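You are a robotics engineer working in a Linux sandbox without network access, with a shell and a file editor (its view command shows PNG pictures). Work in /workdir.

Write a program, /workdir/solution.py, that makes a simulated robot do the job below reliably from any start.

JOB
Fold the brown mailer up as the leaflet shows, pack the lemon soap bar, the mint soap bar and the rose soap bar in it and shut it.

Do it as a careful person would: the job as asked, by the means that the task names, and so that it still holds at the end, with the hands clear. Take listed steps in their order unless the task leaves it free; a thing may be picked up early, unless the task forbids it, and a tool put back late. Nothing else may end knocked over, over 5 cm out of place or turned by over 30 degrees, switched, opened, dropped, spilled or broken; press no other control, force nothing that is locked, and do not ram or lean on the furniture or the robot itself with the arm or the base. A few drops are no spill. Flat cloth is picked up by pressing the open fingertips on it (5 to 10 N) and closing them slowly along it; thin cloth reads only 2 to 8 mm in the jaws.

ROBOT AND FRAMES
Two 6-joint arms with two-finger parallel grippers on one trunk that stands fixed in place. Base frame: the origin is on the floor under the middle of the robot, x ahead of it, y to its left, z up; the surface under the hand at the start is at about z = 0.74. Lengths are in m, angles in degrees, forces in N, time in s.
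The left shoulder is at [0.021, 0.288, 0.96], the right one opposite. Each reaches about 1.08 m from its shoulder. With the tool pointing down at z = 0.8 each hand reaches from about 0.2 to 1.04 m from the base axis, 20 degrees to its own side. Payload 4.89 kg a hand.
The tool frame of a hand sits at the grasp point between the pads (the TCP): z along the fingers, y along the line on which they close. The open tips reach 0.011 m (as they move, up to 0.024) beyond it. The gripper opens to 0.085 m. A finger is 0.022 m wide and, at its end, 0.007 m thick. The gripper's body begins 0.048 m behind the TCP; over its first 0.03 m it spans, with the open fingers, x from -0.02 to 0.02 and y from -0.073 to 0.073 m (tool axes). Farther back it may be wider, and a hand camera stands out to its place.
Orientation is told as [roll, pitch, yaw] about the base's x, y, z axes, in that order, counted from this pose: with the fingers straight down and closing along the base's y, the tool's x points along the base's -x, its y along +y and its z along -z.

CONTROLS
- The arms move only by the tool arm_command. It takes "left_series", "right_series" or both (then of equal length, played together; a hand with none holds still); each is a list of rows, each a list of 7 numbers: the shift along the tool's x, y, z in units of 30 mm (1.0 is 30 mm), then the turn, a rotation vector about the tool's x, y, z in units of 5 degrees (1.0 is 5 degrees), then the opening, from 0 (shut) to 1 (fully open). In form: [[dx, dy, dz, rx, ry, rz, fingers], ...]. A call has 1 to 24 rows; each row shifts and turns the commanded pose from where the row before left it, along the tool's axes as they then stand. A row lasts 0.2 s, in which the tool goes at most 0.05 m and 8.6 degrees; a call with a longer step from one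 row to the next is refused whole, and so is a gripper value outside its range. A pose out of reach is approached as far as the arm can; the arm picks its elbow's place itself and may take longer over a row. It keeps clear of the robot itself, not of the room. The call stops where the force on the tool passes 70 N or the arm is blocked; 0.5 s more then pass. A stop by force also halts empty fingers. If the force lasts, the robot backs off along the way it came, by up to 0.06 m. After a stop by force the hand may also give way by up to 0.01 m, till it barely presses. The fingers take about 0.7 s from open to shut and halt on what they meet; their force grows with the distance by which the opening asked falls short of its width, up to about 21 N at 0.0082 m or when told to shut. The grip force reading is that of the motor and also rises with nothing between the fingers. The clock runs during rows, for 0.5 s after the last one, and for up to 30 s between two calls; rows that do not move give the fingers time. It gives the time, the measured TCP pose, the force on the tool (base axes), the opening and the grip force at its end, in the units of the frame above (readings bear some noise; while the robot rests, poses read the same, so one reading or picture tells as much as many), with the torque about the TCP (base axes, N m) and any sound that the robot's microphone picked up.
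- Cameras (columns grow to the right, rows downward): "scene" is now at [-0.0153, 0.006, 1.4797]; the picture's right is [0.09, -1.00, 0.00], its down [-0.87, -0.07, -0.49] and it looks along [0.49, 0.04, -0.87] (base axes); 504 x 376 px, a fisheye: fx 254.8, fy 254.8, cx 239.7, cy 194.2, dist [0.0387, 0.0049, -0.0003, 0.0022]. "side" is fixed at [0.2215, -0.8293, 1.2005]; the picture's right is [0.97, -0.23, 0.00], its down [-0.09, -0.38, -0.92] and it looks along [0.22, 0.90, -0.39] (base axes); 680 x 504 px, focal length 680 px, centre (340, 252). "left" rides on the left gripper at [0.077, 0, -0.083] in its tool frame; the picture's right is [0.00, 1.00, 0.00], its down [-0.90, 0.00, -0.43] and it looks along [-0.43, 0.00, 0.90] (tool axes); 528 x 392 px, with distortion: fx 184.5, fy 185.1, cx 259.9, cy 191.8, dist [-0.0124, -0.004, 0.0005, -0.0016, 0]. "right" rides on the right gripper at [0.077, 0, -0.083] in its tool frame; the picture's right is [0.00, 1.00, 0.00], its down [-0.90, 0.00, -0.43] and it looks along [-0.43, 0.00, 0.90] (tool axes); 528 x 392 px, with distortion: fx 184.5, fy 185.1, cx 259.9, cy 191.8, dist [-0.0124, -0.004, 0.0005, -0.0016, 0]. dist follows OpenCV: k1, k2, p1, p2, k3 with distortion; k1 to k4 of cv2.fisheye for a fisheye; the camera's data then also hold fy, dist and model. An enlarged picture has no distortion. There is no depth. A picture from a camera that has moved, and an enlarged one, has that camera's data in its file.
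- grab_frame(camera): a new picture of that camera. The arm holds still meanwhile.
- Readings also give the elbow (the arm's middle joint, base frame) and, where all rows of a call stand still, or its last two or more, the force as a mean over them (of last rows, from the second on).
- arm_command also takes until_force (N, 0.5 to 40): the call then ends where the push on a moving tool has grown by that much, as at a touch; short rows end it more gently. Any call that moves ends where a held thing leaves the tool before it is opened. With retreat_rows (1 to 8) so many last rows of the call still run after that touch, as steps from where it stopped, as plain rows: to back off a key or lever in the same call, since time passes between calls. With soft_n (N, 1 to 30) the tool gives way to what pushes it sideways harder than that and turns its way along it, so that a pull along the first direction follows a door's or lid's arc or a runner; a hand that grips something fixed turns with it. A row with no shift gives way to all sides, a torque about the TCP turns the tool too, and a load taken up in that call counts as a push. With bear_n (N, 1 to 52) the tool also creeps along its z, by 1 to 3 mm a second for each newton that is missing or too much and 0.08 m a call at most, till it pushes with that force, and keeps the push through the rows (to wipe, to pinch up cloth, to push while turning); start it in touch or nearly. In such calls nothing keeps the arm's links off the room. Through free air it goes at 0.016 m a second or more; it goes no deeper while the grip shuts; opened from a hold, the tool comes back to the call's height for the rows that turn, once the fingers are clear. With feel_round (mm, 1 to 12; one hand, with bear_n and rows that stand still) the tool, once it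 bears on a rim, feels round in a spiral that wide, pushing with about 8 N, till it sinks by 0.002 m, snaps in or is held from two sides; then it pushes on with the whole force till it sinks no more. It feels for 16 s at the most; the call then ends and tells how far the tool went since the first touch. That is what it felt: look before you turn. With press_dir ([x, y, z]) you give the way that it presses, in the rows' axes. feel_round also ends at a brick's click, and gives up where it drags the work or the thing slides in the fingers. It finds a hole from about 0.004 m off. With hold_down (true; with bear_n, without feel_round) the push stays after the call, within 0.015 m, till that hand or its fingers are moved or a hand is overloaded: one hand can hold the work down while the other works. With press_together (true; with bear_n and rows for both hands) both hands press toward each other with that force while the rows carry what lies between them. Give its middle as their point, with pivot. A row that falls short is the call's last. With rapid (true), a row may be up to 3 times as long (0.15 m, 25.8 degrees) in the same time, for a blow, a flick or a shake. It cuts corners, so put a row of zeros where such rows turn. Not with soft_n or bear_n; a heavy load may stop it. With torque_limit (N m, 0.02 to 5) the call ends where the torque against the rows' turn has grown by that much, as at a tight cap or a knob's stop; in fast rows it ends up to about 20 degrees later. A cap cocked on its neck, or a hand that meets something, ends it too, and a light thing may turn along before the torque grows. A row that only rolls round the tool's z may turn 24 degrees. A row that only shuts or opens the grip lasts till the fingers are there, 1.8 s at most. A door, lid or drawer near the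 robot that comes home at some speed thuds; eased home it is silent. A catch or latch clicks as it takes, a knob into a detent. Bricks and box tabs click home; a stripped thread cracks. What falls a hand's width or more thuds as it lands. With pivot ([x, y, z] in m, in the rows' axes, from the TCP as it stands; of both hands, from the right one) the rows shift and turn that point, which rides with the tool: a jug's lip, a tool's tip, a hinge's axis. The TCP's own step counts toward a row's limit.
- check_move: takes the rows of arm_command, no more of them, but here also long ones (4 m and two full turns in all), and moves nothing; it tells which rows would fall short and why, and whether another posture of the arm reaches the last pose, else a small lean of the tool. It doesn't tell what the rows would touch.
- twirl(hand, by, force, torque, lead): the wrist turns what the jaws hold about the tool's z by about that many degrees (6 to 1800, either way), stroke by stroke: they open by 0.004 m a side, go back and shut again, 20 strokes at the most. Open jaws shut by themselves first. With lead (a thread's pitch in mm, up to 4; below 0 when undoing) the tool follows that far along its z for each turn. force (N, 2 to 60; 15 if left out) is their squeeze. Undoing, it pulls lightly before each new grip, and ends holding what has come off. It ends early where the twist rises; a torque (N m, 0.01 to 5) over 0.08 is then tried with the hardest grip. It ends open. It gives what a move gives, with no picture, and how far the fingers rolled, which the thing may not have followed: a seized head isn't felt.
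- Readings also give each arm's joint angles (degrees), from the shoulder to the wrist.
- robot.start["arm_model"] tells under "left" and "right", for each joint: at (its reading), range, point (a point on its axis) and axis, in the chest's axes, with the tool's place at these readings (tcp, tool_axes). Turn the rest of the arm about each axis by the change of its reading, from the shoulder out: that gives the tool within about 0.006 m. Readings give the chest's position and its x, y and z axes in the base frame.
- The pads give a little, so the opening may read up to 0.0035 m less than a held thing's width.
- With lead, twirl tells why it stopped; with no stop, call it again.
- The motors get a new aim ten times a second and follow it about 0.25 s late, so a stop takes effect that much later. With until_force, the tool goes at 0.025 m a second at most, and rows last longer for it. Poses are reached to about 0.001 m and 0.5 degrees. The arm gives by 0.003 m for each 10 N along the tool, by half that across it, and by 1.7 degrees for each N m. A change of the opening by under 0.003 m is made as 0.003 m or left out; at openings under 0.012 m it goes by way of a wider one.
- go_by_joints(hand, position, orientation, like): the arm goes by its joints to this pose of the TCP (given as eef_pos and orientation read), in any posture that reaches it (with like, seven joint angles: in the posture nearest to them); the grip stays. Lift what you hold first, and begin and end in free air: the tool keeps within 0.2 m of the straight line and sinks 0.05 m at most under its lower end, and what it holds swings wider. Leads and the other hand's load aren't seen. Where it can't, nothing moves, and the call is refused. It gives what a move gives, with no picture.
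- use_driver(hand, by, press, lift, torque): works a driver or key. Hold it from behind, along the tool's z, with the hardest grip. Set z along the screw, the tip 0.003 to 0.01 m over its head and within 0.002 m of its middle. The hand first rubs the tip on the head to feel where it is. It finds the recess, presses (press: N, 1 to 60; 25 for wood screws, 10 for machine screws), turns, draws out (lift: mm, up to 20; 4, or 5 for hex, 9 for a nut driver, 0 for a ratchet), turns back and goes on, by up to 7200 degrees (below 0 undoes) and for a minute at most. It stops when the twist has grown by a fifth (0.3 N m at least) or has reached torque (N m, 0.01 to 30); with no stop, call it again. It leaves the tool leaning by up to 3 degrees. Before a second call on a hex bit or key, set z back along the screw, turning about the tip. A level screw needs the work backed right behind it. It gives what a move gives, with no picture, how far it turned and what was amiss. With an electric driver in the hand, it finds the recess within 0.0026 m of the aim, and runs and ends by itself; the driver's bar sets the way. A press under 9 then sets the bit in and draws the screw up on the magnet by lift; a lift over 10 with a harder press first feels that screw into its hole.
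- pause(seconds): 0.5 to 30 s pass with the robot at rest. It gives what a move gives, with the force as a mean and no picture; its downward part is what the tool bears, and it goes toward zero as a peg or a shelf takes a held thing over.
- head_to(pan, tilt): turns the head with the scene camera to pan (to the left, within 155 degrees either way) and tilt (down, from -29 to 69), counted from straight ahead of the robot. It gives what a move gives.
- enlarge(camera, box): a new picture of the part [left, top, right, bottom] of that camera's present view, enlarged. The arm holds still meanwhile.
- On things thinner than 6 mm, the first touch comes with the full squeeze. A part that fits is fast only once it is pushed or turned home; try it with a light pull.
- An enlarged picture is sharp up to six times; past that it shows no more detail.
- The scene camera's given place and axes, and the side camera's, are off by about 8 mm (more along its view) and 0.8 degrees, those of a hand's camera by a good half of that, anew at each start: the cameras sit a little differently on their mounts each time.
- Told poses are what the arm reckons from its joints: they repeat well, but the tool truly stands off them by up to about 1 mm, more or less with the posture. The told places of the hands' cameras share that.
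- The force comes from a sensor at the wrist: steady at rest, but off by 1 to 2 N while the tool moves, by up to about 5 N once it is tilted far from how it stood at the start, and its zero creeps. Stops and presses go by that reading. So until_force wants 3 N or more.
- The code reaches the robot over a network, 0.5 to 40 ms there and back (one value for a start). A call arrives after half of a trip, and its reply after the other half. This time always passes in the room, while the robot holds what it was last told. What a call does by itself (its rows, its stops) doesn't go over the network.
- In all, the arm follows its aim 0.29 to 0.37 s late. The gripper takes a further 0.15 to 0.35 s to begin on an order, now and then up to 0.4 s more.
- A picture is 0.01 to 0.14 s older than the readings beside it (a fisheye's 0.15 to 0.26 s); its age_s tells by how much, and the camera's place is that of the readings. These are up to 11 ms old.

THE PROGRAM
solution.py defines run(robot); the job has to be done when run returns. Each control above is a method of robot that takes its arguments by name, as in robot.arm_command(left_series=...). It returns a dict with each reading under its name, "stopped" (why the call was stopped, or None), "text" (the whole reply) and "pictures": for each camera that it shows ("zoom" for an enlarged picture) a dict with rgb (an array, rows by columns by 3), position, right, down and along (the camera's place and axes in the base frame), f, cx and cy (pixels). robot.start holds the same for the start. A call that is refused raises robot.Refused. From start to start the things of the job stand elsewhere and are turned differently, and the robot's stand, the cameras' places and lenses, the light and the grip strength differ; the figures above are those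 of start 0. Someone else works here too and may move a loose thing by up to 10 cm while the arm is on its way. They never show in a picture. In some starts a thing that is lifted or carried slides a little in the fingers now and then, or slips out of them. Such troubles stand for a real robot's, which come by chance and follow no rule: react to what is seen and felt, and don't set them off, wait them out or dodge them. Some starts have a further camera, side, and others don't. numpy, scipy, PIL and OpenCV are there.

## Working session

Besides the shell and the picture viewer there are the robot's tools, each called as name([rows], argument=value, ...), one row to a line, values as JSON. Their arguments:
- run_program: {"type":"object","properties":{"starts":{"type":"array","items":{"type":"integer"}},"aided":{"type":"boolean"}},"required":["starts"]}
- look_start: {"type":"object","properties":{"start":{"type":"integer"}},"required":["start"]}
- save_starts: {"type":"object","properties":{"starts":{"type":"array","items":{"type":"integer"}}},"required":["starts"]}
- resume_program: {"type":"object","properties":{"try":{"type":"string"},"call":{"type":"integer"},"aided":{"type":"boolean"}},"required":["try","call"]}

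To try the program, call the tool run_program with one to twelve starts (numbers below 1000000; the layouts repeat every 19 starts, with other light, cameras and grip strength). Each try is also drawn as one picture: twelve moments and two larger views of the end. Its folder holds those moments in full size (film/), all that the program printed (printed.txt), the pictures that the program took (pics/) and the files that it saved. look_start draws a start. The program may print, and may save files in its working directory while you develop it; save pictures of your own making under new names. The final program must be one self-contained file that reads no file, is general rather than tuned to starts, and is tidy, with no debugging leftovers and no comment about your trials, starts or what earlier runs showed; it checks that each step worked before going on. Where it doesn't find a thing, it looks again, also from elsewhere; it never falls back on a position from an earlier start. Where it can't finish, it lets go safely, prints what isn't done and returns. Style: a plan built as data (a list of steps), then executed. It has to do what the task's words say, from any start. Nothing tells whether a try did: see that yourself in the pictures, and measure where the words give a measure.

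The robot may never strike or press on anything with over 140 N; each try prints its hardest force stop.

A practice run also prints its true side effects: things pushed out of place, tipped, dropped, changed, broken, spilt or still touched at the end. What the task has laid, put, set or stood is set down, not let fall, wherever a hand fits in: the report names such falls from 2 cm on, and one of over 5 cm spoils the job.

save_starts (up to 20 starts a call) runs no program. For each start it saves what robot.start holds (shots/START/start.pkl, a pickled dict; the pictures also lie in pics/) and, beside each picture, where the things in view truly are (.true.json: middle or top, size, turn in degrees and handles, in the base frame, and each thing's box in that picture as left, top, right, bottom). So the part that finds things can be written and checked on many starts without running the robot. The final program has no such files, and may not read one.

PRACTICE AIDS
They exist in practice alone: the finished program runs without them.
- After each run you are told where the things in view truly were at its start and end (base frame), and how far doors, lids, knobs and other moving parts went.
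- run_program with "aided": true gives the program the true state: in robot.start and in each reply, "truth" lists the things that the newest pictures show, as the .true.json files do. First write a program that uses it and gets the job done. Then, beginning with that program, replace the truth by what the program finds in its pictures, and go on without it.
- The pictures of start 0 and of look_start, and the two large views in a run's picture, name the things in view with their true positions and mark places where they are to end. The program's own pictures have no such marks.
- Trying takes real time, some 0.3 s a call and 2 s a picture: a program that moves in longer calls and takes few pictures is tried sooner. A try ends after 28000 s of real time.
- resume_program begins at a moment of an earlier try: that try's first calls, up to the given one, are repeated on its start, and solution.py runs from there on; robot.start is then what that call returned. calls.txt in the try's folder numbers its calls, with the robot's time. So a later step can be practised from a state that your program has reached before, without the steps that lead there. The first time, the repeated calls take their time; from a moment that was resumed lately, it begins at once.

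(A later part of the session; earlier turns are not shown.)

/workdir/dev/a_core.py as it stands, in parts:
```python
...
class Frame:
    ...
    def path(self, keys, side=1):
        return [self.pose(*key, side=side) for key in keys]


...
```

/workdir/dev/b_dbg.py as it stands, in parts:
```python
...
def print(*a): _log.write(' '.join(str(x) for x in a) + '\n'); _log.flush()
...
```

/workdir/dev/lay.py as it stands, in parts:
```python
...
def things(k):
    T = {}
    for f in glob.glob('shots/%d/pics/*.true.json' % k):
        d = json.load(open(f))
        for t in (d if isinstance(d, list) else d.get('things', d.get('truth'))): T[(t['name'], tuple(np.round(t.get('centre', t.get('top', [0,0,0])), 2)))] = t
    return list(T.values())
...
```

resume_program(try="046_start0", call=135, aided=true)

```text
start 0: the program ran to its end; ended at 489 s after 30 calls; force stops 0; side effects: none; picture: runs/049_start0/film.png
truly, at the start (base frame, m): brown mailer middle [0.353, -0.044, 0.741], turned -96.0 degrees; lemon soap bar middle [0.58, 0.125, 0.748], turned -33.0 degrees; brown mailer inside top [0.357, -0.044, 0.743], turned -96.0 degrees; mint soap bar middle [0.478, -0.254, 0.748], turned 62.0 degrees; rose soap bar middle [0.59, -0.301, 0.748], turned -170.0 degrees; filter housing middle [0.565, -0.503, 0.789], turned -90.0 degrees; blue button middle [0.52, 0.23, 0.747], turned -90.0 degrees; red ringed valve middle [0.45, 0.23, 0.774], turned -90.0 degrees; brown mailer left lid wing middle [0.528, 0.044, 0.741], turned to 0.0 degrees (shut 90.0, open 0.0); filter housing middle [0.475, -0.503, 0.789], turned -90.0 degrees; brown mailer left back ear middle [0.446, 0.06, 0.741], turned to 0.0 degrees (shut 90.0, open 0.0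); red button middle [0.52, 0.288, 0.747], turned -90.0 degrees; blue ringed valve middle [0.45, 0.288, 0.774], turned -90.0 degrees; brown mailer left inner wall middle [0.373, 0.149, 0.741], turned to -0.0 degrees (shut 90.0, open 0.0); brown mailer left wall top middle [0.37, 0.115, 0.741], turned to -0.0 degrees (shut 90.0, open 0.0); brown mailer left outer wall middle [0.366, 0.081, 0.741], turned to -0.0 degrees (shut 90.0, open 0.0)
truly, at the end (base frame, m): brown mailer middle [0.359, -0.045, 0.741], turned -96.0 degrees; lemon soap bar middle [0.371, 0.012, 0.751], turned -100.0 degrees; mint soap bar middle [0.36, -0.104, 0.751], turned 86.0 degrees; rose soap bar middle [0.364, -0.046, 0.751], turned -96.0 degrees; brown mailer right wall top middle [0.35, -0.135, 0.804], turned to 93.0 degrees (shut 90.0, open 0.0); brown mailer left wall top middle [0.369, 0.045, 0.805], turned to 89.6 degrees (shut 90.0, open 0.0); brown mailer right outer wall middle [0.35, -0.138, 0.773], turned to 89.6 degrees (shut 90.0, open 0.0); brown mailer right lid wing middle [0.352, -0.127, 0.78], turned to 89.0 degrees (shut 90.0, open 0.0); brown mailer right inner wall middle [0.35, -0.131, 0.773], turned to 86.3 degrees (shut 90.0, open 0.0); brown mailer right back ear middle [0.378, -0.137, 0.771], turned to 89.9 degrees (shut 90.0, open 0.0); brown mailer left lid wing middle [0.369, 0.037, 0.78], turned to 89.0 degrees (shut 90.0, open 0.0); brown mailer left outer wall middle [0.369, 0.048, 0.773], turned to 89.6 degrees (shut 90.0, open 0.0); brown mailer left inner wall middle [0.368, 0.041, 0.774], turned to 89.8 degrees (shut 90.0, open 0.0); red ringed valve middle [0.45, 0.23, 0.774], turned -90.0 degrees; spout ring middle [0.367, 0.255, 0.746], turned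 -90.0 degrees; brown mailer lid middle [0.36, -0.045, 0.803], turned to 90.1 degrees (shut 90.0, open 0.0)
truly, parts that move: brown mailer left lid wing turns from 90 (shut) to 0 (open) degrees: 0 at the start, 0 to 89 on the way, 89 at the end; brown mailer left back ear turns from 90 (shut) to 0 (open) degrees: 0 at the start, 0 to 0 on the way, 0 at the end; brown mailer left inner wall turns from 90 (shut) to 0 (open) degrees: -0 at the start, -0 to 89.8 on the way, 89.8 at the end; brown mailer left wall top turns from 90 (shut) to 0 (open) degrees: -0 at the start, -0 to 90.6 on the way, 89.6 at the end; brown mailer left outer wall turns from 90 (shut) to 0 (open) degrees: -0 at the start, -0 to 89.6 on the way, 89.6 at the end; brown mailer right wall top turns from 90 (shut) to 0 (open) degrees: 89 at the start, 88.9 to 94.2 on the way, 93 at the end; brown mailer right outer wall turns from 90 (shut) to 0 (open) degrees: 90.4 at the start, 89.6 to 90.4 on the way, 89.6 at the end; brown mailer right inner wall turns from 90 (shut) to 0 (open) degrees: 90.4 at the start, 86.2 to 90.4 on the way, 86.3 at the end
```

```bash
cd /workdir; dev/l | tail -22; dev/m
```

```text
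flap 90 | l -15.0,15.0,156.1 F -0,-0,3 w56.4 | L=16 TF=80
flap | l -14.8,21.6,139.9 F -2,-2,4 w40.0 | L=11 TF=117
lid 42 | l -15.2,-9.1,111.6 F -0,0,4 w39.1 | L=38 LLW=88 RIW=86 RLW=89 RWT=94 TF=115
lid 55 | l -15.0,-17.1,97.4 F -0,-1,6 w39.1 | L=52 LIW=89 TF=114
lid 60 | l -15.0,-18.7,91.2 F 0,-3,7 w39.6 | L=58
lid 65 | l -15.0,-20.1,84.7 F 0,-3,6 w39.1 | L=65 TF=113
push | l -15.6,-41.6,76.8 F 0,4,2 w71.3 | L=67 LWT=90 TF=105
push 78 | l -15.2,-44.8,68.2 F -0,1,3 w70.8 | L=75 LLW=89 TF=101
push 85 | l -15.0,-46.5,59.9 F -0,2,2 w70.8 | L=83 TF=96
push 90 | l -15.1,-46.6,54.3 F 0,2,2 w70.8 | L=88 TF=92
push 90 | l -15.3,-47.1,52.4 F 0,1,3 w71.3 | L=90 TF=90
dwell | l -15.4,-47.2,51.8 F 0,1,3 w70.8 | 
off | l -15.4,-37.5,86.4 F 0,1,-1 w70.4 | 
rest | 
end | LOW=90 RWT=93
[('right wall top', 93.0), ('left wall top', 89.6), ('right outer wall', 89.6), ('right lid wing', 89.0), ('right inner wall', 86.3), ('right back ear', 89.9), ('left lid wing', 89.0), ('left outer wall', 89.6), ('left inner wall', 89.8)]
   snap 
   snap 
ALL BW=91 FW=90 L=90 LIW=89 LLW=89 LOW=90 LWT=90 RBE=90 RIW=86 RLW=89 ROW=90 RWT=93 TF=90
END 489.0
165 489.0 s enlarge
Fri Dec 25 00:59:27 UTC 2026
```

View /workdir/pics/m.png

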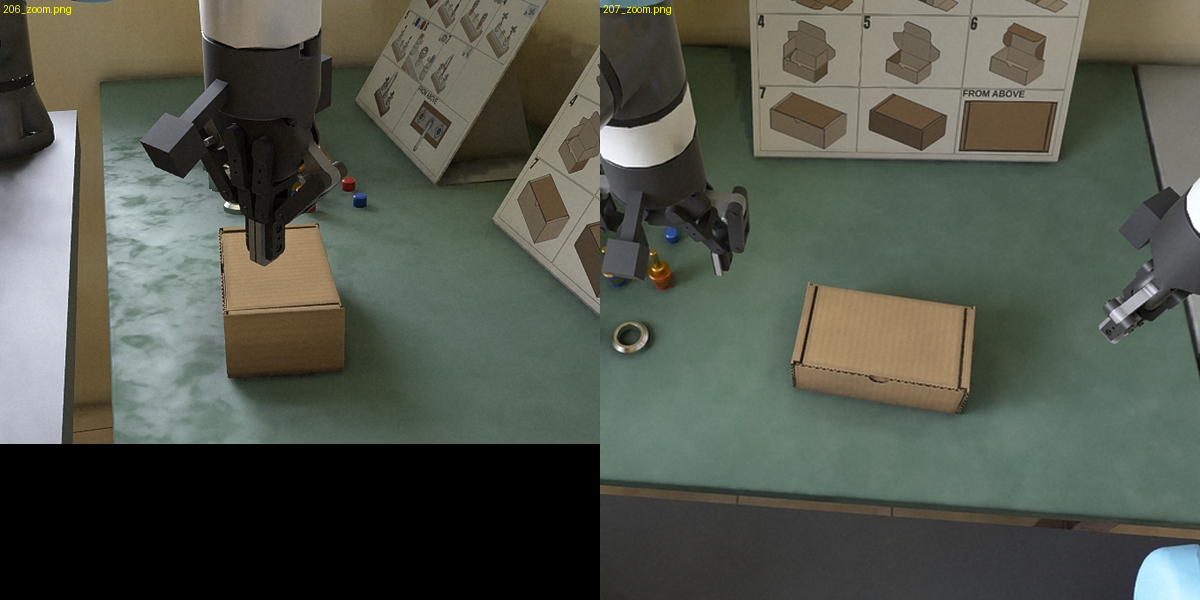

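```bash
cd /workdir; cat dev/cam.py dev/top.py; python3 - <<'E'
import sys; sys.path.insert(0,'dev')
from lay import things
for k in range(19):
    T=things(k); print(k, sorted({t['foot_top_z'][0] for t in T if 'foot_top_z' in t and 'soap' in t['name']}), [t['size'] for t in T if t['name']=='brown mailer'][:1], end=' | ')
print(); print(sorted({(t['name'], tuple(t.get('size',()))) for k in range(19) for t in things(k) if 'mailer' not in t['name']}))
E
```

```text
import numpy as np, cv2, json
def load(f):
    c=json.load(open(f.replace('.png','.json'))); c['rgb']=cv2.imread(f)[:,:,::-1].copy(); return c
def project(c,P):
    P=np.asarray(P,float)-np.array(c['position'])
    x,y,z=P@np.array(c['right']),P@np.array(c['down']),P@np.array(c['along'])
    x,y=x/z,y/z
    if c.get('model')=='fisheye':
        r=np.hypot(x,y)+1e-12; t=np.arctan(r); k=c['dist']; s=t*(1+k[0]*t**2+k[1]*t**4+k[2]*t**6+k[3]*t**8)/r; x,y=x*s,y*s
    elif 'dist' in c:
        k1,k2,p1,p2,k3=c['dist']; r2=x*x+y*y; s=1+k1*r2+k2*r2**2+k3*r2**3
        x,y=x*s+2*p1*x*y+p2*(r2+2*x*x), y*s+p1*(r2+2*y*y)+2*p2*x*y
    return np.stack([c['f']*x+c['cx'],c.get('fy',c['f'])*y+c['cy']],-1)
def rect(c,o,u,v,ur,vr,res):
    U,V=np.meshgrid(np.arange(ur[0],ur[1],res),np.arange(vr[1],vr[0],-res))
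    P=np.array(o)+U[...,None]*np.array(u)+V[...,None]*np.array(v)
    q=project(c,P).astype(np.float32)
    return cv2.remap(c['rgb'],q[...,0],q[...,1],cv2.INTER_CUBIC)
import sys; sys.path.insert(0,'dev')
from cam import *; from lay import *
from PIL import Image
ims=[]
for k in map(int, sys.argv[1:]):
    c=load('shots/%d/pics/000_scene.png'%k)
    im=rect(c,[0,0,.74],[0,-1,0],[1,0,0],(-.5,.5),(.12,.9),.0026).copy()
    cv2.putText(im,str(k),(3,15),0,.5,(255,255,0),1); ims.append(im)
while len(ims)%5: ims.append(ims[0]*0)
Image.fromarray(np.vstack([np.hstack(ims[i:i+5]) for i in range(0,len(ims),5)])).save('pics/r.png')
0 [0.74] [[0.186, 0.103, 0.003]] | 1 [0.74] [[0.186, 0.103, 0.003]] | 2 [0.74] [[0.186, 0.103, 0.003]] | 3 [0.74] [[0.186, 0.103, 0.003]] | 4 [0.74] [[0.186, 0.103, 0.003]] | 5 [0.74] [[0.186, 0.103, 0.003]] | 6 [0.74] [[0.186, 0.103, 0.003]] | 7 [0.74] [[0.186, 0.103, 0.003]] | 8 [0.74] [[0.186, 0.103, 0.003]] | 9 [0.74] [[0.186, 0.103, 0.003]] | 10 [0.74] [[0.186, 0.103, 0.003]] | 11 [0.74] [[0.186, 0.103, 0.003]] | 12 [0.74] [[0.186, 0.103, 0.003]] | 13 [0.74] [[0.186, 0.103, 0.003]] | 14 [0.74] [[0.186, 0.103, 0.003]] | 15 [0.74] [[0.186, 0.103, 0.003]] | 16 [0.74] [[0.186, 0.103, 0.003]] | 17 [0.74] [[0.186, 0.103, 0.003]] | 18 [0.74] [[0.186, 0.103, 0.003]] | 
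[('blue button', (0.018, 0.018, 0.015)), ('blue ringed valve', (0.028, 0.028, 0.068)), ('carbon cartridge', (0.038, 0.038, 0.086)), ('filter housing', (0.057, 0.057, 0.098)), ('housing seal', (0.057, 0.057, 0.006)), ('lemon soap bar', (0.042, 0.068, 0.017)), ('mineral cartridge', (0.038, 0.038, 0.086)), ('mint soap bar', (0.042, 0.068, 0.017)), ('mixer tap leaflet', (0.42, 0.193, 0.265)), ('red button', (0.018, 0.018, 0.015)), ('red ringed valve', (0.028, 0.028, 0.068)), ('rose soap bar', (0.042, 0.068, 0.017)), ('silt cartridge', (0.038, 0.038, 0.086)), ('soap parcel leaflet', (0.42, 0.193, 0.265)), ('spout ring', (0.044, 0.044, 0.012)), ('valve collar', (0.039, 0.039, 0.028))]
```

```bash
cd /workdir; ls; ls dev; wc -l dev/*.py; cat dev/a_core.py dev/b_dbg.py
```

```text
dev
pics
runs
shots
solution.py
start0
a_core.py
b_dbg.py
c_walls.py
cam.py
d_ears.py
e_side.py
ear.py
f_pack.py
g_shut.py
geo.py
ik.py
l
lay.py
m
mk
mont.py
old
opt.py
t.py
top.py
x.py
  125 dev/a_core.py
   51 dev/b_dbg.py
   70 dev/c_walls.py
   18 dev/cam.py
   27 dev/d_ears.py
   32 dev/e_side.py
   29 dev/ear.py
   24 dev/f_pack.py
   68 dev/g_shut.py
   72 dev/geo.py
   32 dev/ik.py
   21 dev/lay.py
   14 dev/mont.py
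   27 dev/opt.py
    5 dev/t.py
   10 dev/top.py
    6 dev/x.py
  631 total
import re
from collections import namedtuple

import cv2
import numpy as np
from scipy.spatial.transform import Rotation

HANDS = ('left', 'right')
DOWN = np.diag([-1., 1., -1.])
CARD = 2.7

Pose = namedtuple('Pose', 'tip R width')


class Trouble(Exception):
    """A step did not go as it should."""


def rot(axis, degrees):
    return Rotation.from_euler(axis, degrees, degrees=True).as_matrix()


def cos_sin(degrees):
    return np.cos(np.radians(degrees)), np.sin(np.radians(degrees))


def tip_length(width):
    """How far the fingertips reach beyond the TCP at this opening (mm)."""
    return np.sqrt(57.15 ** 2 - (width / 2 - 5.4) ** 2) - 32.9


def tcp_of(pose):
    return pose.tip - pose.R[:, 2] * tip_length(pose.width)


class Frame:
    """Axes on the bench: u to the mailer's right, v toward its lid, w up."""

    def __init__(self, x, y, z, yaw):
        self.origin = np.array([x, y, z], float)
        self.yaw = yaw
        self.R = rot('z', yaw)

    def point(self, u, v, w=0.):
        return self.origin + self.R @ np.array([u, v, w], float)

    def local(self, point):
        return (np.asarray(point) - self.origin) @ self.R

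    def pose(self, u, v, w, width=0., spin=0., lean_u=0., lean_v=0., side=1):
        R = self.R @ rot('y', side * lean_u) @ rot('x', -lean_v) @ rot('z', 90 + side * spin) @ DOWN
        return Pose(self.point(side * u, v, w), R, width)

    def path(self, keys, side=1):
        return [self.pose(*key, side=side) for key in keys]


class Arms:
    def __init__(self, robot):
        self.robot = robot
        self.reply = robot.start
        self.aim = {hand: self.measured(hand) for hand in HANDS}

    def measured(self, hand):
        R = rot('xyz', self.reply[hand + '_orientation']) @ DOWN
        width = float(np.clip(self.reply[hand + '_grip_width'] * 1000, 0, 85))
        return Pose(np.array(self.reply[hand + '_eef_pos']) * 1000 + R[:, 2] * tip_length(width), R, width)

    def force(self, hand):
        return np.array(self.reply[hand + '_force'])

    def wait(self, seconds):
        self.reply = self.robot.pause(seconds=seconds)

    @staticmethod
    def between(a, b, n):
        turn = Rotation.from_matrix(a.R.T @ b.R).as_rotvec()
        return [Pose(a.tip + (b.tip - a.tip) * t, a.R @ Rotation.from_rotvec(turn * t).as_matrix(),
                     a.width + (b.width - a.width) * t) for t in np.arange(1, n + 1) / n]

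    def sample(self, hand, way, step):
        poses, a = [], self.aim[hand]
        for b in way:
            turn = np.degrees(Rotation.from_matrix(a.R.T @ b.R).magnitude())
            n = max(np.linalg.norm(b.tip - a.tip) / step, turn / min(8, 3 + step / 4), abs(b.width - a.width) / 22, 1)
            poses += self.between(a, b, int(np.ceil(n - 1e-6)))
            a = b
        return poses

    def play(self, tracks, options):
        series = {}
        for hand, track in tracks.items():
            rows = []
            for i, b in enumerate(track[:24]):
                a = self.aim[hand]
                shift = a.R.T @ (tcp_of(b) - tcp_of(a)) / 30
                turn = Rotation.from_matrix(a.R.T @ b.R).as_rotvec(degrees=True) / 5
                opening = track[min(i + 1, len(track) - 1)].width / 85
                rows.append([*map(float, shift), *map(float, turn), float(np.clip(opening, 0, 1))])
                self.aim[hand] = b
            series[hand + '_series'] = rows
        self.reply = self.robot.arm_command(**series, **options)

    def move(self, ways, step=36., carrying=False, **options):
        tracks = {hand: self.sample(hand, way, step) for hand, way in ways.items() if way}
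        for _ in range(40):
            length = max(map(len, tracks.values()))
            tracks = {hand: track + track[-1:] * (length - len(track)) for hand, track in tracks.items()}
            self.play(tracks, options)
            stopped, done = self.reply['stopped'], 24
            if stopped:
                wanted, self.aim = self.aim, {hand: self.measured(hand) for hand in HANDS}
                if carrying or 'left the tool' not in stopped:
                    raise Trouble('stopped: ' + stopped[:150])
                print('   (', stopped[:60], ')')
                row = re.search(r'row (\d+)', stopped)
                done = min(int(row.group(1)) if row else length, length) - 1
                tracks = {hand: self.sample(hand, tracks[hand][done:] if hand in tracks else [wanted[hand]], step) for hand in HANDS}
                continue
            if 'out of reach' in self.reply['text']:
                raise Trouble('short: ' + str([l for l in self.reply['text'].split('\n') if 'out of reach' in l])[:300])
            if length <= done:
                return
            tracks = {hand: track[done:] for hand, track in tracks.items()}
        raise Trouble('the hands keep being stopped')
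import time, traceback
np.set_printoptions(precision=1, suppress=True, linewidth=200)
_log = open('log.txt', 'w')
def print(*a): _log.write(' '.join(str(x) for x in a) + '\n'); _log.flush()
PIV = {'left outer wall': (-93, 0), 'right outer wall': (93, 0), 'back wall': (0, 51.7), 'front wall': (0, -51.7)}
CEN = {'left lid wing': (-105.5, 164.2), 'right lid wing': (105.5, 164.2), 'left back ear': (-112.7, 81.5), 'right back ear': (112.7, 81.5), 'left front ear': (-112.7, -81.5), 'right front ear': (112.7, -81.5),
       'left inner wall': (-193.8, 0), 'right inner wall': (193.8, 0), 'left wall top': (-159.7, 0), 'right wall top': (159.7, 0), 'left outer wall': (-124.7, 0), 'right outer wall': (124.7, 0), 'tuck flap': (0, 242.3), 'lid': (0, 164.4), 'back wall': (0, 83.2), 'front wall': (0, -82.5)}
def true_frame(rep):
    A, B = [], []; yaw0 = None
    for t in rep['truth']:
        n = t['name'][13:]
        if t['name'] == 'brown mailer': A.append((0, 0)); B.append(t['centre'][:2]); yaw0 = t['yaw']
        if t['name'].startswith('brown mailer '):
            if n in PIV: A.append(PIV[n]); B.append(t['pivot'][:2])
            if n in CEN and t['centre'][2] < .7425: A.append(CEN[n]); B.append(t['centre'][:2])
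    A = np.array(A, float); B = np.array(B) * 1000; a, b_ = A - A.mean(0), B - B.mean(0)
    yaw = np.degrees(np.arctan2((a[:, 0] * b_[:, 1] - a[:, 1] * b_[:, 0]).sum(), (a * b_).sum())) if len(A) > 2 else yaw0
    o = B.mean(0) - rot('z', yaw)[:2, :2] @ A.mean(0)
    return Frame(o[0], o[1], 740, yaw)
_seen = {}
def angles(rep, M=None):
    out = []
    for t in rep.get('truth', []):
        if t['name'] == 'brown mailer':
            if M is not None:
                T = true_frame(rep); d = M.local(T.origin); k = 'M'; val = '%.1f,%.1f/%.1f' % (d[0], d[1], (T.yaw - M.yaw + 180) % 360 - 180) + ('/t%s' % t['tilt'] if t['tilt'] else '') + ('/z%d' % round(t['centre'][2] * 1000) if t['centre'][2] > .7425 else '')
                v = np.array([d[0], d[1], (T.yaw - M.yaw) * 2, t['tilt'], t['centre'][2] * 500])
                if k not in _seen or np.abs(v - _seen[k]).max() > .9: out.append('M' + val); _seen[k] = v
        elif 'now' in t and 'mailer' in t['name']:
            k = ''.join(w[0] for w in t['name'].split()[2:]).upper()
            if abs(t['now'] - _seen.get(k, 0)) > .9: out.append(k + '=%.0f' % t['now']); _seen[k] = t['now']
    return ' '.join(sorted(out))
def st(b, M, tag, hs=()):
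    s = tag
    for h in ([hs] if isinstance(hs, str) else hs):
        p = b.measured(h)
        s += ' | %s %.1f,%.1f,%.1f F %.0f,%.0f,%.0f' % (h[0], *M.local(p.tip), *(b.force(h) @ M.R)) + (' w%.1f' % p.width if p.width > 1 else '')
    print(s, '|', angles(b.reply, M), *[l[:140] for l in b.reply['text'].split('\n') if any(w in l.lower() for w in ('sound', 'heard', 'click', 'thud'))])
def ang(b, name):
    for t in b.reply['truth']:
        if t['name'] == 'brown mailer ' + name: return t['now']
def snap(b, box=(170, 150, 510, 480), cam='side'):
    print('   snap', angles(b.robot.enlarge(camera=cam, box=list(box))))
def alla(): print('ALL', ' '.join('%s=%.0f' % (k, v) for k, v in sorted(_seen.items()) if k != 'M' and abs(v) > .9))
def run(robot):
    b = Arms(robot)
    try: main(b)
    except Trouble as e: print('TROUBLE', e); st(b, true_frame(b.reply), 'at', HANDS)
    alla(); print('END', b.reply['clock'])
def resync(b, h):
    p = b.aim[h]; b.move({h: [Pose(p.tip + [0, 0, 6], p.R, p.width), Pose(p.tip + [0, 0, 35], p.R, p.width)]}); b.aim[h] = b.measured(h)
```

```bash
cd /workdir; cat dev/c_walls.py dev/d_ears.py dev/e_side.py
```

```text
def hands_for(side):
    return ('right', 'left') if side > 0 else ('left', 'right')

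def press_keys(u, v, rest, depth, top=40):
    return [(u, v, w, *rest) for w in (top, 14, 9, 6, 3.5, 0, -depth)]

def finger(u, v, w, sign, spin, lean):
    """closed finger that stands on the `sign` side of v and has its near bottom edge at (v, w); lean is toward that side"""
    c, s = cos_sin(lean)
    half = 7 if spin else 11
    return (u, v + sign * half * c, w - half * s, 0, spin, 0, sign * lean)

def on_face(angle, along):
    c, s = cos_sin(angle)
    return along * c + 1.35 * s, 1.35 + along * s - 1.35 * c

def arc(r, a): return (r * cos_sin(a)[0], r * cos_sin(a)[1])

def lift_edge(b, M, hand, key, L, side, want=11):
    go = lambda pts, **k: b.move({hand: M.path([key(*p) for p in pts], side)}, **k)
    push = lambda: abs((b.force(hand) @ M.R)[1])
    low = -1.
    r = L - 4
    go([(L + 5, 25), (L + 5, 7), (L + 5, 3), (L + 5, 1), (L + 5, low), (L + 4, low), (L + 1, low), (L - 1, low), (r, low)]); st(b, M, 'edge', hand)
    go([(r, 0.5), (r, 2.5), (r, 5)]); st(b, M, 'raised', hand)
    r -= np.clip((want - push()) / 2.5, -2, 3)
    go([arc(r, a) for a in (6, 13, 21, 29, 36)]); st(b, M, 'lifted %.1f' % (L - r), hand)
    go([arc(r + 1, 26), arc(r + 3, 16), (L + 4, 12), (L + 4, 3.5)]); st(b, M, 'off')

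def front_wall(b, M, s):
    W, Hh = hands_for(s); L = 61.5; U = 28
    key = lambda r, w, lean=-4: finger(U, -51.7 - r, w, -1, 0, lean)
    go = lambda pts, **k: b.move({W: M.path([key(*p) for p in pts], s)}, **k)
    rest = (0, 0, -25, 15)
    b.move({Hh: M.path([(-40, 40, 150, *rest)] + press_keys(18, 28, rest, 8), s), W: M.path([(140, -100, 200, 0, 0, 0, 4), key(L + 5, 100), key(L + 5, 30)], s)}); st(b, M, 'hold', Hh)
    lift_edge(b, M, W, key, L, s)
    def face(a):
        c, n = cos_sin(a)
        return (L * c + 1.35 * n - np.interp(a, [45, 70], [2, 0]), max(3, L * n - np.interp(a, [55, 90], [7, 14])))
    over = [(*on_face(a, 48), l) for a, l in ((105, 0), (120, 3), (135, 8), (146, 10), (156, 10))]
    go([face(a) for a in (9, 18, 28, 40, 52, 64, 77, 90)] + over); st(b, M, 'over', (W, Hh))
    b.wait(12); st(b, M, 'dwell', W)
    go(over[-2::-1] + [(*on_face(90, 48), 3), (*on_face(72, 48), 3), (35, 60, 0), (40, 110, 0)]); st(b, M, 'back')
    b.move({Hh: M.path([(18, 28, 15, *rest), (-20, 60, 60, *rest)], s), W: M.path([(150, -20, 130, 0, 30, 0, 0)], s)}); st(b, M, 'free')

def flap_hold(M, s, depth=7):
    return M.path([(192, 0, 110, 56, 90, 5, 0)] + press_keys(192, 0, (56, 90, 5, 0), depth), s)

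def back_wall(b, M, s):
    W, Hh = hands_for(s); L = 57; U = -10
    key = lambda r, w, lean=-8: finger(U, 214.2 + r, w, 1, 90, lean)
    rest = (0, 0, -28, -14)
    b.move({Hh: M.path([(U - 10, 132, 60, *rest)] + press_keys(U - 10, 132, rest, 7), s), W: M.path([(170, 150, 130, 0, 70, 0, 0), (110, 260, 110, 0, 90, 0, -8), key(L + 5, 70), key(L + 5, 30)], s)}); st(b, M, 'hold', Hh)
    lift_edge(b, M, W, key, L, s)
    go = lambda keys, **k: b.move({W: M.path(keys, s)}, **k)
    pad = lambda r, w, width: (U, 214.2 + r - width / 2, w, width, 90, 0, 0)
    go([key(L + 4, 30)] + [pad(L + 5, 36, 70)] * 2 + [pad(L + 5, 12, 70), pad(L + 4, 4.5, 70)]
       + [pad(arc(L, a)[0] - 1, max(4.5, arc(L, a)[1] - 7), 70) for a in (10, 20, 32, 45, 58)] + [pad(arc(L, 70)[0], 42, 50), pad(arc(L, 78)[0], 36, 25)] + [pad(0, 33, 0)] * 3); st(b, M, 'pinch', W)
    b.move({Hh: M.path([(U - 10, 132, 20, *rest), (-150, 70, 110, 30, -45, -10, 0)], s) + flap_hold(M, -s)}); st(b, M, 'rehold', Hh)
    def pull(a, width=0, up=0): x, w = arc(162.5, a); return (U, 51.7 + x, w + 33 + up, width, 90, 0, 0)
    go([pull(a) for a in (3, 10, 20, 30, 40, 50, 60, 70, 80, 90, 100, 110, 120, 130, 136)]); st(b, M, 'pulled', (W, Hh))
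    b.wait(4)
    go([pull(a) for a in (125, 115, 105, 95, 85, 77)] + [pull(77, 30)] * 3 + [pull(77, 30, 45)]); st(b, M, 'free')
    key = lambda r, w, lean: finger(U, 51.7 + r, w, 1, 90, lean)
    over = [key(*on_face(a, 48), l) for a, l in ((66, 38), (80, 36), (92, 32), (106, 24), (122, 15), (136, 8), (146, 5), (157, 5))]
    go([(U, 150, 235, 0, 90, 0, 0), (U, 175, 150, 0, 90, 0, 15), (U, 140, 60, 0, 90, 0, 25)] + over[:2]); st(b, M, 'behind', W)
    go(over[2:]); st(b, M, 'over', (W, Hh))
    b.wait(12); st(b, M, 'dwell', W)
    go(over[-2:0:-1] + [(U, 125, 60, 0, 90, 0, 20), (U + 20, 150, 80, 0, 90, 0, 5)]); st(b, M, 'back')
    go([(200, 150, 110, 0, 90, 0, 0), (210, 20, 130, 0, 90, 0, 0)]); st(b, M, 'free')
BACK_EAR = [(175, 36, 60, 85, 90, 10, -4), (163, 38, 24, 85, 90, 13, -7), (138, 38, 18, 85, 90, 18, -8), (138, 18, 22, 66, 90, 18, -12), (132, 8, 26, 42, 90, 13, -18), (122, 9, 29, 28, 90, 7, -21),
            (110, 9, 32, 26, 90, 5, -21), (96, 10, 32, 26, 90, 5, -21), (90, 11, 31, 24, 85, 6, -21), (85, 20, 22, 0, 58, 10, -20), (74, 23, 14, 0, 45, 10, -19), (63, 30, 13, 0, 45, 8, -20)]
FRONT_EAR = [(142, -100, 66, 0, 45, 8, 8), (137, -98, 18, 0, 45, 10, 8), (136, -64, 17, 0, 45, 14, 8), (130, -48, 16, 0, 45, 16, 8), (119, -35, 16, 0, 45, 18, 8), (104, -26, 15, 0, 45, 20, 9), (88, -23, 15, 0, 45, 21, 10), (74, -22, 15, 0, 45, 20, 11), (61, -26, 15, 0, 45, 18, 12)]

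def fold_ears(b, M, s):
    W, Hh = hands_for(s)
    go = lambda keys, **k: b.move({W: M.path(keys, s)}, **k)
    go(BACK_EAR[:3]); st(b, M, 'behind', W)
    go(BACK_EAR[3:5], step=8); st(b, M, 'e35', W)
    go(BACK_EAR[5:9], step=10); st(b, M, 'e110', W)
    go(BACK_EAR[9:]); st(b, M, 'max', W)
    b.wait(12); st(b, M, 'dwell')
    go([BACK_EAR[-2], (88, 21, 14, 0, 45, 14, -17), (102, 20, 16, 0, 48, 14, -16), (122, 8, 20, 0, 45, 12, -12), (155, -10, 40, 0, 45, 8, -4), (165, -20, 70, 0, 45, 6, 2), (160, -90, 72, 0, 45, 5, 8)]); st(b, M, 'done')
    go(FRONT_EAR[:7]); st(b, M, 'e120', W)
    go(FRONT_EAR[7:]); st(b, M, 'max', W)
    b.wait(12); st(b, M, 'dwell')
    go(FRONT_EAR[-2:-5:-1] + [(125, -15, 20, 0, 45, 16, 4), (155, -10, 50, 0, 30, 10, 0), (165, -15, 120, 0, 0, 5, 0)]); st(b, M, 'done')

def right_walls(b, M, s):
    W, Hh = hands_for(s)
    go = lambda keys, **k: b.move({W: M.path(keys, s)}, **k)
    key = lambda r, w, lean: finger(60, -51.7 - r, w, -1, 0, lean)
    go([(120, -100, 110, 0, 0, 0, 0), key(40, 90, 0), key(40, 50, 0)] + [key(*on_face(a, 52), 6) for a in (70, 80, 88, 93)]); st(b, M, 'front up', W)
    go([key(*on_face(80, 52), 6), key(25, 55, 0), key(25, 100, 0), (190, -40, 120, 0, 45, 0, 0)])
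    key = lambda r, w, lean: finger(40, 51.7 + r, w, 1, 90, lean)
    go([(205, 40, 110, 0, 90, 0, 0), (205, 190, 110, 0, 90, 0, 10), (100, 200, 75, 0, 90, 0, 25), (40, 170, 60, 0, 90, 0, 35)] + [key(*on_face(a, 54), l) for a, l in ((52, 44), (65, 40), (78, 34), (87, 32), (93, 32))]); st(b, M, 'back up', W)
    go([key(*on_face(80, 54), 32), (40, 125, 60, 0, 90, 0, 20), (60, 150, 80, 0, 90, 0, 5), (205, 150, 110, 0, 90, 0, 0), (210, 0, 110, 0, 45, 0, 0)]); st(b, M, 'done')
BASE_HOLD = (0, -37, -14, -7)
def base_hold(M, s, depth=4):
    return M.path([(-90, -20, 170, 0, -37, -8, -4), (-43, -10, 92, *BASE_HOLD), (-30, -4, 40, *BASE_HOLD)] + press_keys(-21, 1, BASE_HOLD, depth)[1:], s)
def base_free(M, s):
    return M.path([(-21, 1, 8, *BASE_HOLD), (-30, -4, 40, *BASE_HOLD), (-43, -10, 92, *BASE_HOLD), (-110, -20, 150, 0, -37, -8, -4)], s)

def side_up(b, M, s, slow=False):
    W, Hh = hands_for(s); V = -12; L = 226.5
    go = lambda keys, **k: b.move({W: M.path(keys, s)}, **k)
    at = lambda u, w, lean=-6: (u + 7, V, w, 0, 0, lean, 0)
    b.move({W: M.path([at(200, 110), at(L + 7, 70), at(L + 7, 30)], s)}); st(b, M, 'hold', Hh)
    go([at(L + 7, 7), at(L + 6, 3), at(L + 5, 1), at(L + 4, 0), at(L + 1, 0), at(L - 1, 0), at(L - 2.5, 0)]); st(b, M, 'edge', W)
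    go([at(*p) for p in [(224, 1.5), (224, 3), (223.6, 6), (222.2, 12), (219, 22), (213, 33), (205, 44), (197, 52), (187, 59)]]); st(b, M, 'curl', W)
    go([at(*p) for p in [(202, 48), (215, 38), (228, 28), (236, 20)]] + [at(236, 4, 8)]); st(b, M, 'off')
    way = [at(*p, 8) for p in [(223, 5), (217, 12), (210, 21), (200, 33), (187, 48), (172, 63), (154, 76)]] + [at(*p, 4) for p in [(133, 86), (110, 92)]] + [at(*p, 0) for p in [(88, 95), (66, 96), (47, 92)]]
    if slow:
        for k in way: go([k]); st(b, M, str(k[0] - 7), W)
    else: go(way)
    st(b, M, 'up', (W, Hh))

def side_roll(b, M, s):
    W, Hh = hands_for(s)
    go = lambda keys, **k: b.move({W: M.path(keys, s)}, **k)
    ast = lambda ui, uo, w, t=1: ((ui + uo) / 2, -12 + 33 * t, w, uo - ui, 0, 0, -36 * t)
    go([ast(*p) for p in [(54, 75, 92, 0), (54, 95, 92, 0), (54, 112, 92, 0), (54, 112, 92, 0), (49, 110, 78, .2), (48, 108, 66, .4), (50, 104, 56, .6), (53, 98, 48, .8)]], step=10); st(b, M, 'astride', W)
    go([ast(*p) for p in [(62, 97, 39), (72, 97, 32), (78, 97, 27), (82, 97, 25)]], step=10); st(b, M, 'in', W)
    b.move({Hh: M.path([(-21, 1, 12, *BASE_HOLD)] * 3, s), W: M.path([ast(82, 97, 25)] * 2 + [ast(86.2, 93.2, 24)] * 3, s)}); st(b, M, 'pinch', W)
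    for w in (12, 8, 4, 0, -4):
        go([ast(86.2, 93.2, w)] * 2, step=3); st(b, M, 'home %d' % w, W)
        if 'click' in b.reply['text']: break
    go([ast(86.2, 93.2, w - 4)] * 2, step=3); st(b, M, 'more', W)
    go([ast(86.2, 93.2, 14)] + [ast(79, 100, 16)] * 3 + [ast(79, 100, 50, .6), ast(79, 100, 90, 0), ast(100, 120, 130, 0)]); st(b, M, 'free', W)
```

```bash
cd /workdir; cat dev/f_pack.py dev/g_shut.py dev/x.py; cat dev/mk dev/l dev/m
```

```text
def true_soap(rep, name):
    for t in rep['truth']:
        if t['name'] == name + ' soap bar': return t

def pack(b, M, t, slot):
    x, y = t['centre'][0] * 1000, t['centre'][1] * 1000
    s = 1 if M.local([x, y, 740])[0] > 0 else -1
    W, Hh = hands_for(s)
    S = Frame(x, y, 740, (t['yaw'] + 180) % 180 - 180)
    at = lambda w, width: S.pose(0, 0, w, width, 0, 0, -10)
    p = b.aim[W]
    b.move({W: [Pose(np.r_[p.tip[:2], 1000], p.R, 70), at(260, 70), at(80, 70)]})
    t = true_soap(b.reply, t['name'].split()[0]); S = Frame(t['centre'][0] * 1000, t['centre'][1] * 1000, 740, (t['yaw'] + 180) % 180 - 180)
    b.move({W: [at(60, 70), at(20, 70), at(8, 70)]}); st(b, M, 'at soap', W)
    b.move({W: [at(8, 55), at(8, 44)] + [Pose(at(8, 42).tip, at(8, 42).R, 34)] * 4}); st(b, M, 'grip', W); print('   grasp', b.reply[W + '_grasp_force'])
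    u = 26 * slot
    put = lambda u, w, width: M.pose(u, 4, w, width, 0, 0, -10)
    b.move({W: [at(40, 34), at(260, 34), M.pose(u, -10, 260, 34, 0, 0, -10), put(u, 90, 34), put(u, 30, 34), put(u, 18, 34), put(u, 13, 34), put(u, 10.5, 34)]}, carrying=True); st(b, M, 'placed', W)
    b.move({W: [put(u, 11, 47)] * 4 + [put(u, 34, 47)]}); st(b, M, 'open', W)
    if slot:
        b.move({W: [put(u - 16 * slot, 34, 25), put(-10 * slot, 34, 0), put(-10 * slot, 34, 0), put(-10 * slot, 12.5, 0)] + [put(slot * x, 12.5, 0) for x in (-2, 6, 14, 21, 26)] + [put(20 * slot, 14, 0), put(20 * slot, 40, 0)]}); st(b, M, 'pushed', W)
    b.move({W: [put(10 * s, 110, 30), M.pose(200 * s, -30, 200, 60, 0, 0, 0)]})
    for q in b.reply['truth']:
        if 'soap bar' in q['name']: print('   ', q['name'], M.local(np.array(q['centre']) * 1000), round((q['yaw'] - M.yaw + 90) % 180 - 90))
WALL_HOLD = (0, 90, 15, 0)
def wall_hold(M, s, depth=10):
    return M.path([(180, -40, 170, 0, 45, 8, 0), (112, -22, 110, *WALL_HOLD)] + [(97 + max(w - 66, 0) * .25, -22, w, *WALL_HOLD) for w in (80, 74, 70, 66, 62, 65.5 - depth)], s)
def wall_free(M, s):
    return M.path([(98, -22, 70, *WALL_HOLD), (115, -22, 110, *WALL_HOLD), (200, -20, 170, 0, 45, 8, 0)], s)

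def fold_wing(b, M, s, most=146):
    W, Hh = hands_for(s)
    go = lambda keys, **k: b.move({W: M.path(keys, s)}, **k)
    def key(a, n=38, back=None):
        c, sn = cos_sin(a)
        u, v = 82.3 + n * c + 1.35 * sn + 5.5, 53 - n * sn + 1.35 * c + np.interp(a, [0, 45, 80, 100], [12.5, 8, 7, 0])
        width = 47 if back is None else back - v
        return (u, v + width / 2, 108, width, -90, 60, 0)
    k0 = key(0)
    go([(200, 0, 190, 47, 0, 10, 0), (190, 60, 190, 47, -90, 35, 0), (165, k0[1] + 12, 135, 47, -90, 60, 0), (k0[0], k0[1] + 10, *k0[2:])]); st(b, M, 'behind', W)
    for part in ([key(a) for a in (0, 15, 30, 45)], [key(a) for a in (60, 75, 90, 100)], [key(112, 40, 58), key(124, 40, 56)], [key(135, 40, 55), key(most, 40, 55)] + [key(most, 40, 55)] * 2):
        go(part, step=10); st(b, M, 'wing', W)
    b.wait(12); st(b, M, 'dwell', W)
    go([key(130, 40, 57), key(112, 40, 59), key(100), key(85), key(70), (150, 50, 125, 47, -90, 60, 0), (190, 40, 190, 30, -60, 30, 0), (200, -20, 180, 0, 0, 10, 0)]); st(b, M, 'free')

def corner(lid, flap, s=36, lean=0, gap=0, u=15):
    """key for the open jaws astride of the lid's front corner"""
    apex = np.array([52.7, 64.15]) + 99.7 * np.array([-cos_sin(lid)[1], cos_sin(lid)[0]])
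    c, n = cos_sin(lid + flap)
    across = np.array([cos_sin(lean)[0], cos_sin(lean)[1]])
    front = apex + s * np.array([-n, c]) + 1.35 * np.array([c, n]) + across * np.interp(lid + flap - lean, [0, 45, 80, 100], [12.5, 8, 7, 0])
    normal = np.array(cos_sin(lid))
    width = ((apex - front) @ normal + 1.35) / (across @ normal) + gap if gap is not None else 56
    mid = front + across * width / 2
    return (u, mid[0], mid[1], width, 90, 0, -lean)

def clamp(lid, flap, width, along=20, u=-20):
    apex = np.array([52.7, 64.15]) + 99.7 * np.array([-cos_sin(lid)[1], cos_sin(lid)[0]])
    c, n = cos_sin(lid + flap)
    return (u, *(apex + along * np.array([-n, c])), width, 90, 0, -(lid + flap))

def fold_flap(b, M, s):
    W, Hh = hands_for(s)
    go = lambda keys, **k: b.move({W: M.path(keys, s)}, **k)
    go([(190, 0, 230, 45, 60, 0, 0), (120, 50, 250, 45, 90, 0, 0), clamp(0, 0, 45, 85), clamp(0, 0, 45, 40), clamp(0, 0, 40), clamp(0, 0, 15)] + [clamp(0, 0, 0)] * 3); st(b, M, 'clamp', W)
    for part in (((-3, 12), (-6, 25), (-9, 38)), ((-13, 52), (-17, 66), (-21, 79))):
        go([clamp(l, f, 0) for l, f in part], step=14); st(b, M, 'bend', W)
    b.wait(10); st(b, M, 'dwell', W)
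    go([clamp(l, f, 0) for l, f in ((-14, 68), (-7, 56), (-2, 45))], step=14); st(b, M, 'back', W)
    go([clamp(-2, 45, 30)] * 3 + [clamp(-2, 45, 30, 80)]); st(b, M, 'free', W)

def shut(b, M, s):
    W, Hh = hands_for(s)
    go = lambda keys, **k: b.move({W: M.path(keys, s)}, **k)
    k0 = corner(-8, 35, 48, gap=None)
    go([(-5, 10, 262, 45, 90, 0, -15), (15, k0[1], 240, 45, 90, 0, 0), k0]); st(b, M, 'behind', W)
    for fs in (((-2, 45), (4, 54)), ((8, 63), (10, 75)), ((10, 83), (10, 90))):
        go([corner(l, f, 48, gap=None) for l, f in fs], step=10); st(b, M, 'flap %d' % fs[-1][1], W)
    go([corner(9, 101, 45, gap=3), corner(9, 112, 42, 3, gap=0), corner(9, 119, 42, 3, gap=0)], step=6); st(b, M, 'flap', W)
    for ls in ((15, 21, 28, 35, 42), (49, 55), (58, 60), (63, 65)):
        go([corner(l, 119, np.interp(l, [9, 65], [42, 30]), l * .3) for l in ls], step=10); st(b, M, 'lid %d' % ls[-1], W)
    def push(l, width, lean=20, r=66, down=0):
        c, n = cos_sin(l)
        p = np.array([52.7, 64.15]) + r * np.array([-n, c]) + (1.35 - down) * np.array([c, n]) - np.array(cos_sin(lean)) * width / 2
        return (15, p[0], p[1], width, 90, 0, -lean)
    go([push(66, 52), push(68, 62), push(71, 70)], step=10); st(b, M, 'push', W)
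    for l, d in ((78, 0), (85, 0), (90, 0), (90, 3)):
        go([push(l, 70, down=d)] * 2, step=6); st(b, M, 'push %d' % l, W)
    b.wait(12); st(b, M, 'dwell', W)
    go([push(88, 70), push(80, 70), push(60, 70)], step=10); st(b, M, 'off', W)
    b.wait(3); st(b, M, 'rest')
    go([(100, -30, 200, 70, 45, 0, 0), (200, -30, 200, 70, 0, 0, 0)])
def main(b):
    M = true_frame(b.reply); st(b, M, 'start')
    resync(b, 'right'); b.move({'right': wall_hold(M, 1)[2:]}); st(b, M, 'hold', 'right')
    fold_flap(b, M, -1); shut(b, M, -1)
    b.move({'right': wall_free(M, 1)}); b.wait(10); st(b, M, 'end')
    print([(t['name'][13:], t['now']) for t in b.reply['truth'] if 'now' in t]); snap(b, (150, 100, 500, 430)); snap(b, (170, 110, 370, 260), 'scene')
#!/bin/bash
cd /workdir; cat dev/[a-w]_*.py dev/x.py > solution.py; python3 -m pyflakes solution.py 2>/dev/null | grep -i undefined; python3 -c "import ast;ast.parse(open('solution.py').read())"
#!/bin/bash
cd /workdir; for d in $(ls -d runs/* | tail -${1:-1}); do echo $d; cat $d/log.txt | cut -c1-${2:-300}; tail -1 $d/calls.txt | cut -c1-40; done; date
#!/bin/bash
cd /workdir; rm -f pics/m.png; d=$(ls -d runs/* | tail -1); f=$(ls $d/pics/*zoom.png 2>/dev/null); [ -z "$f" ] && f=$(ls $d/film/*.png | tail -2); python3 dev/mont.py pics/m.png ${1:-2} ${2:-600} $f
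```

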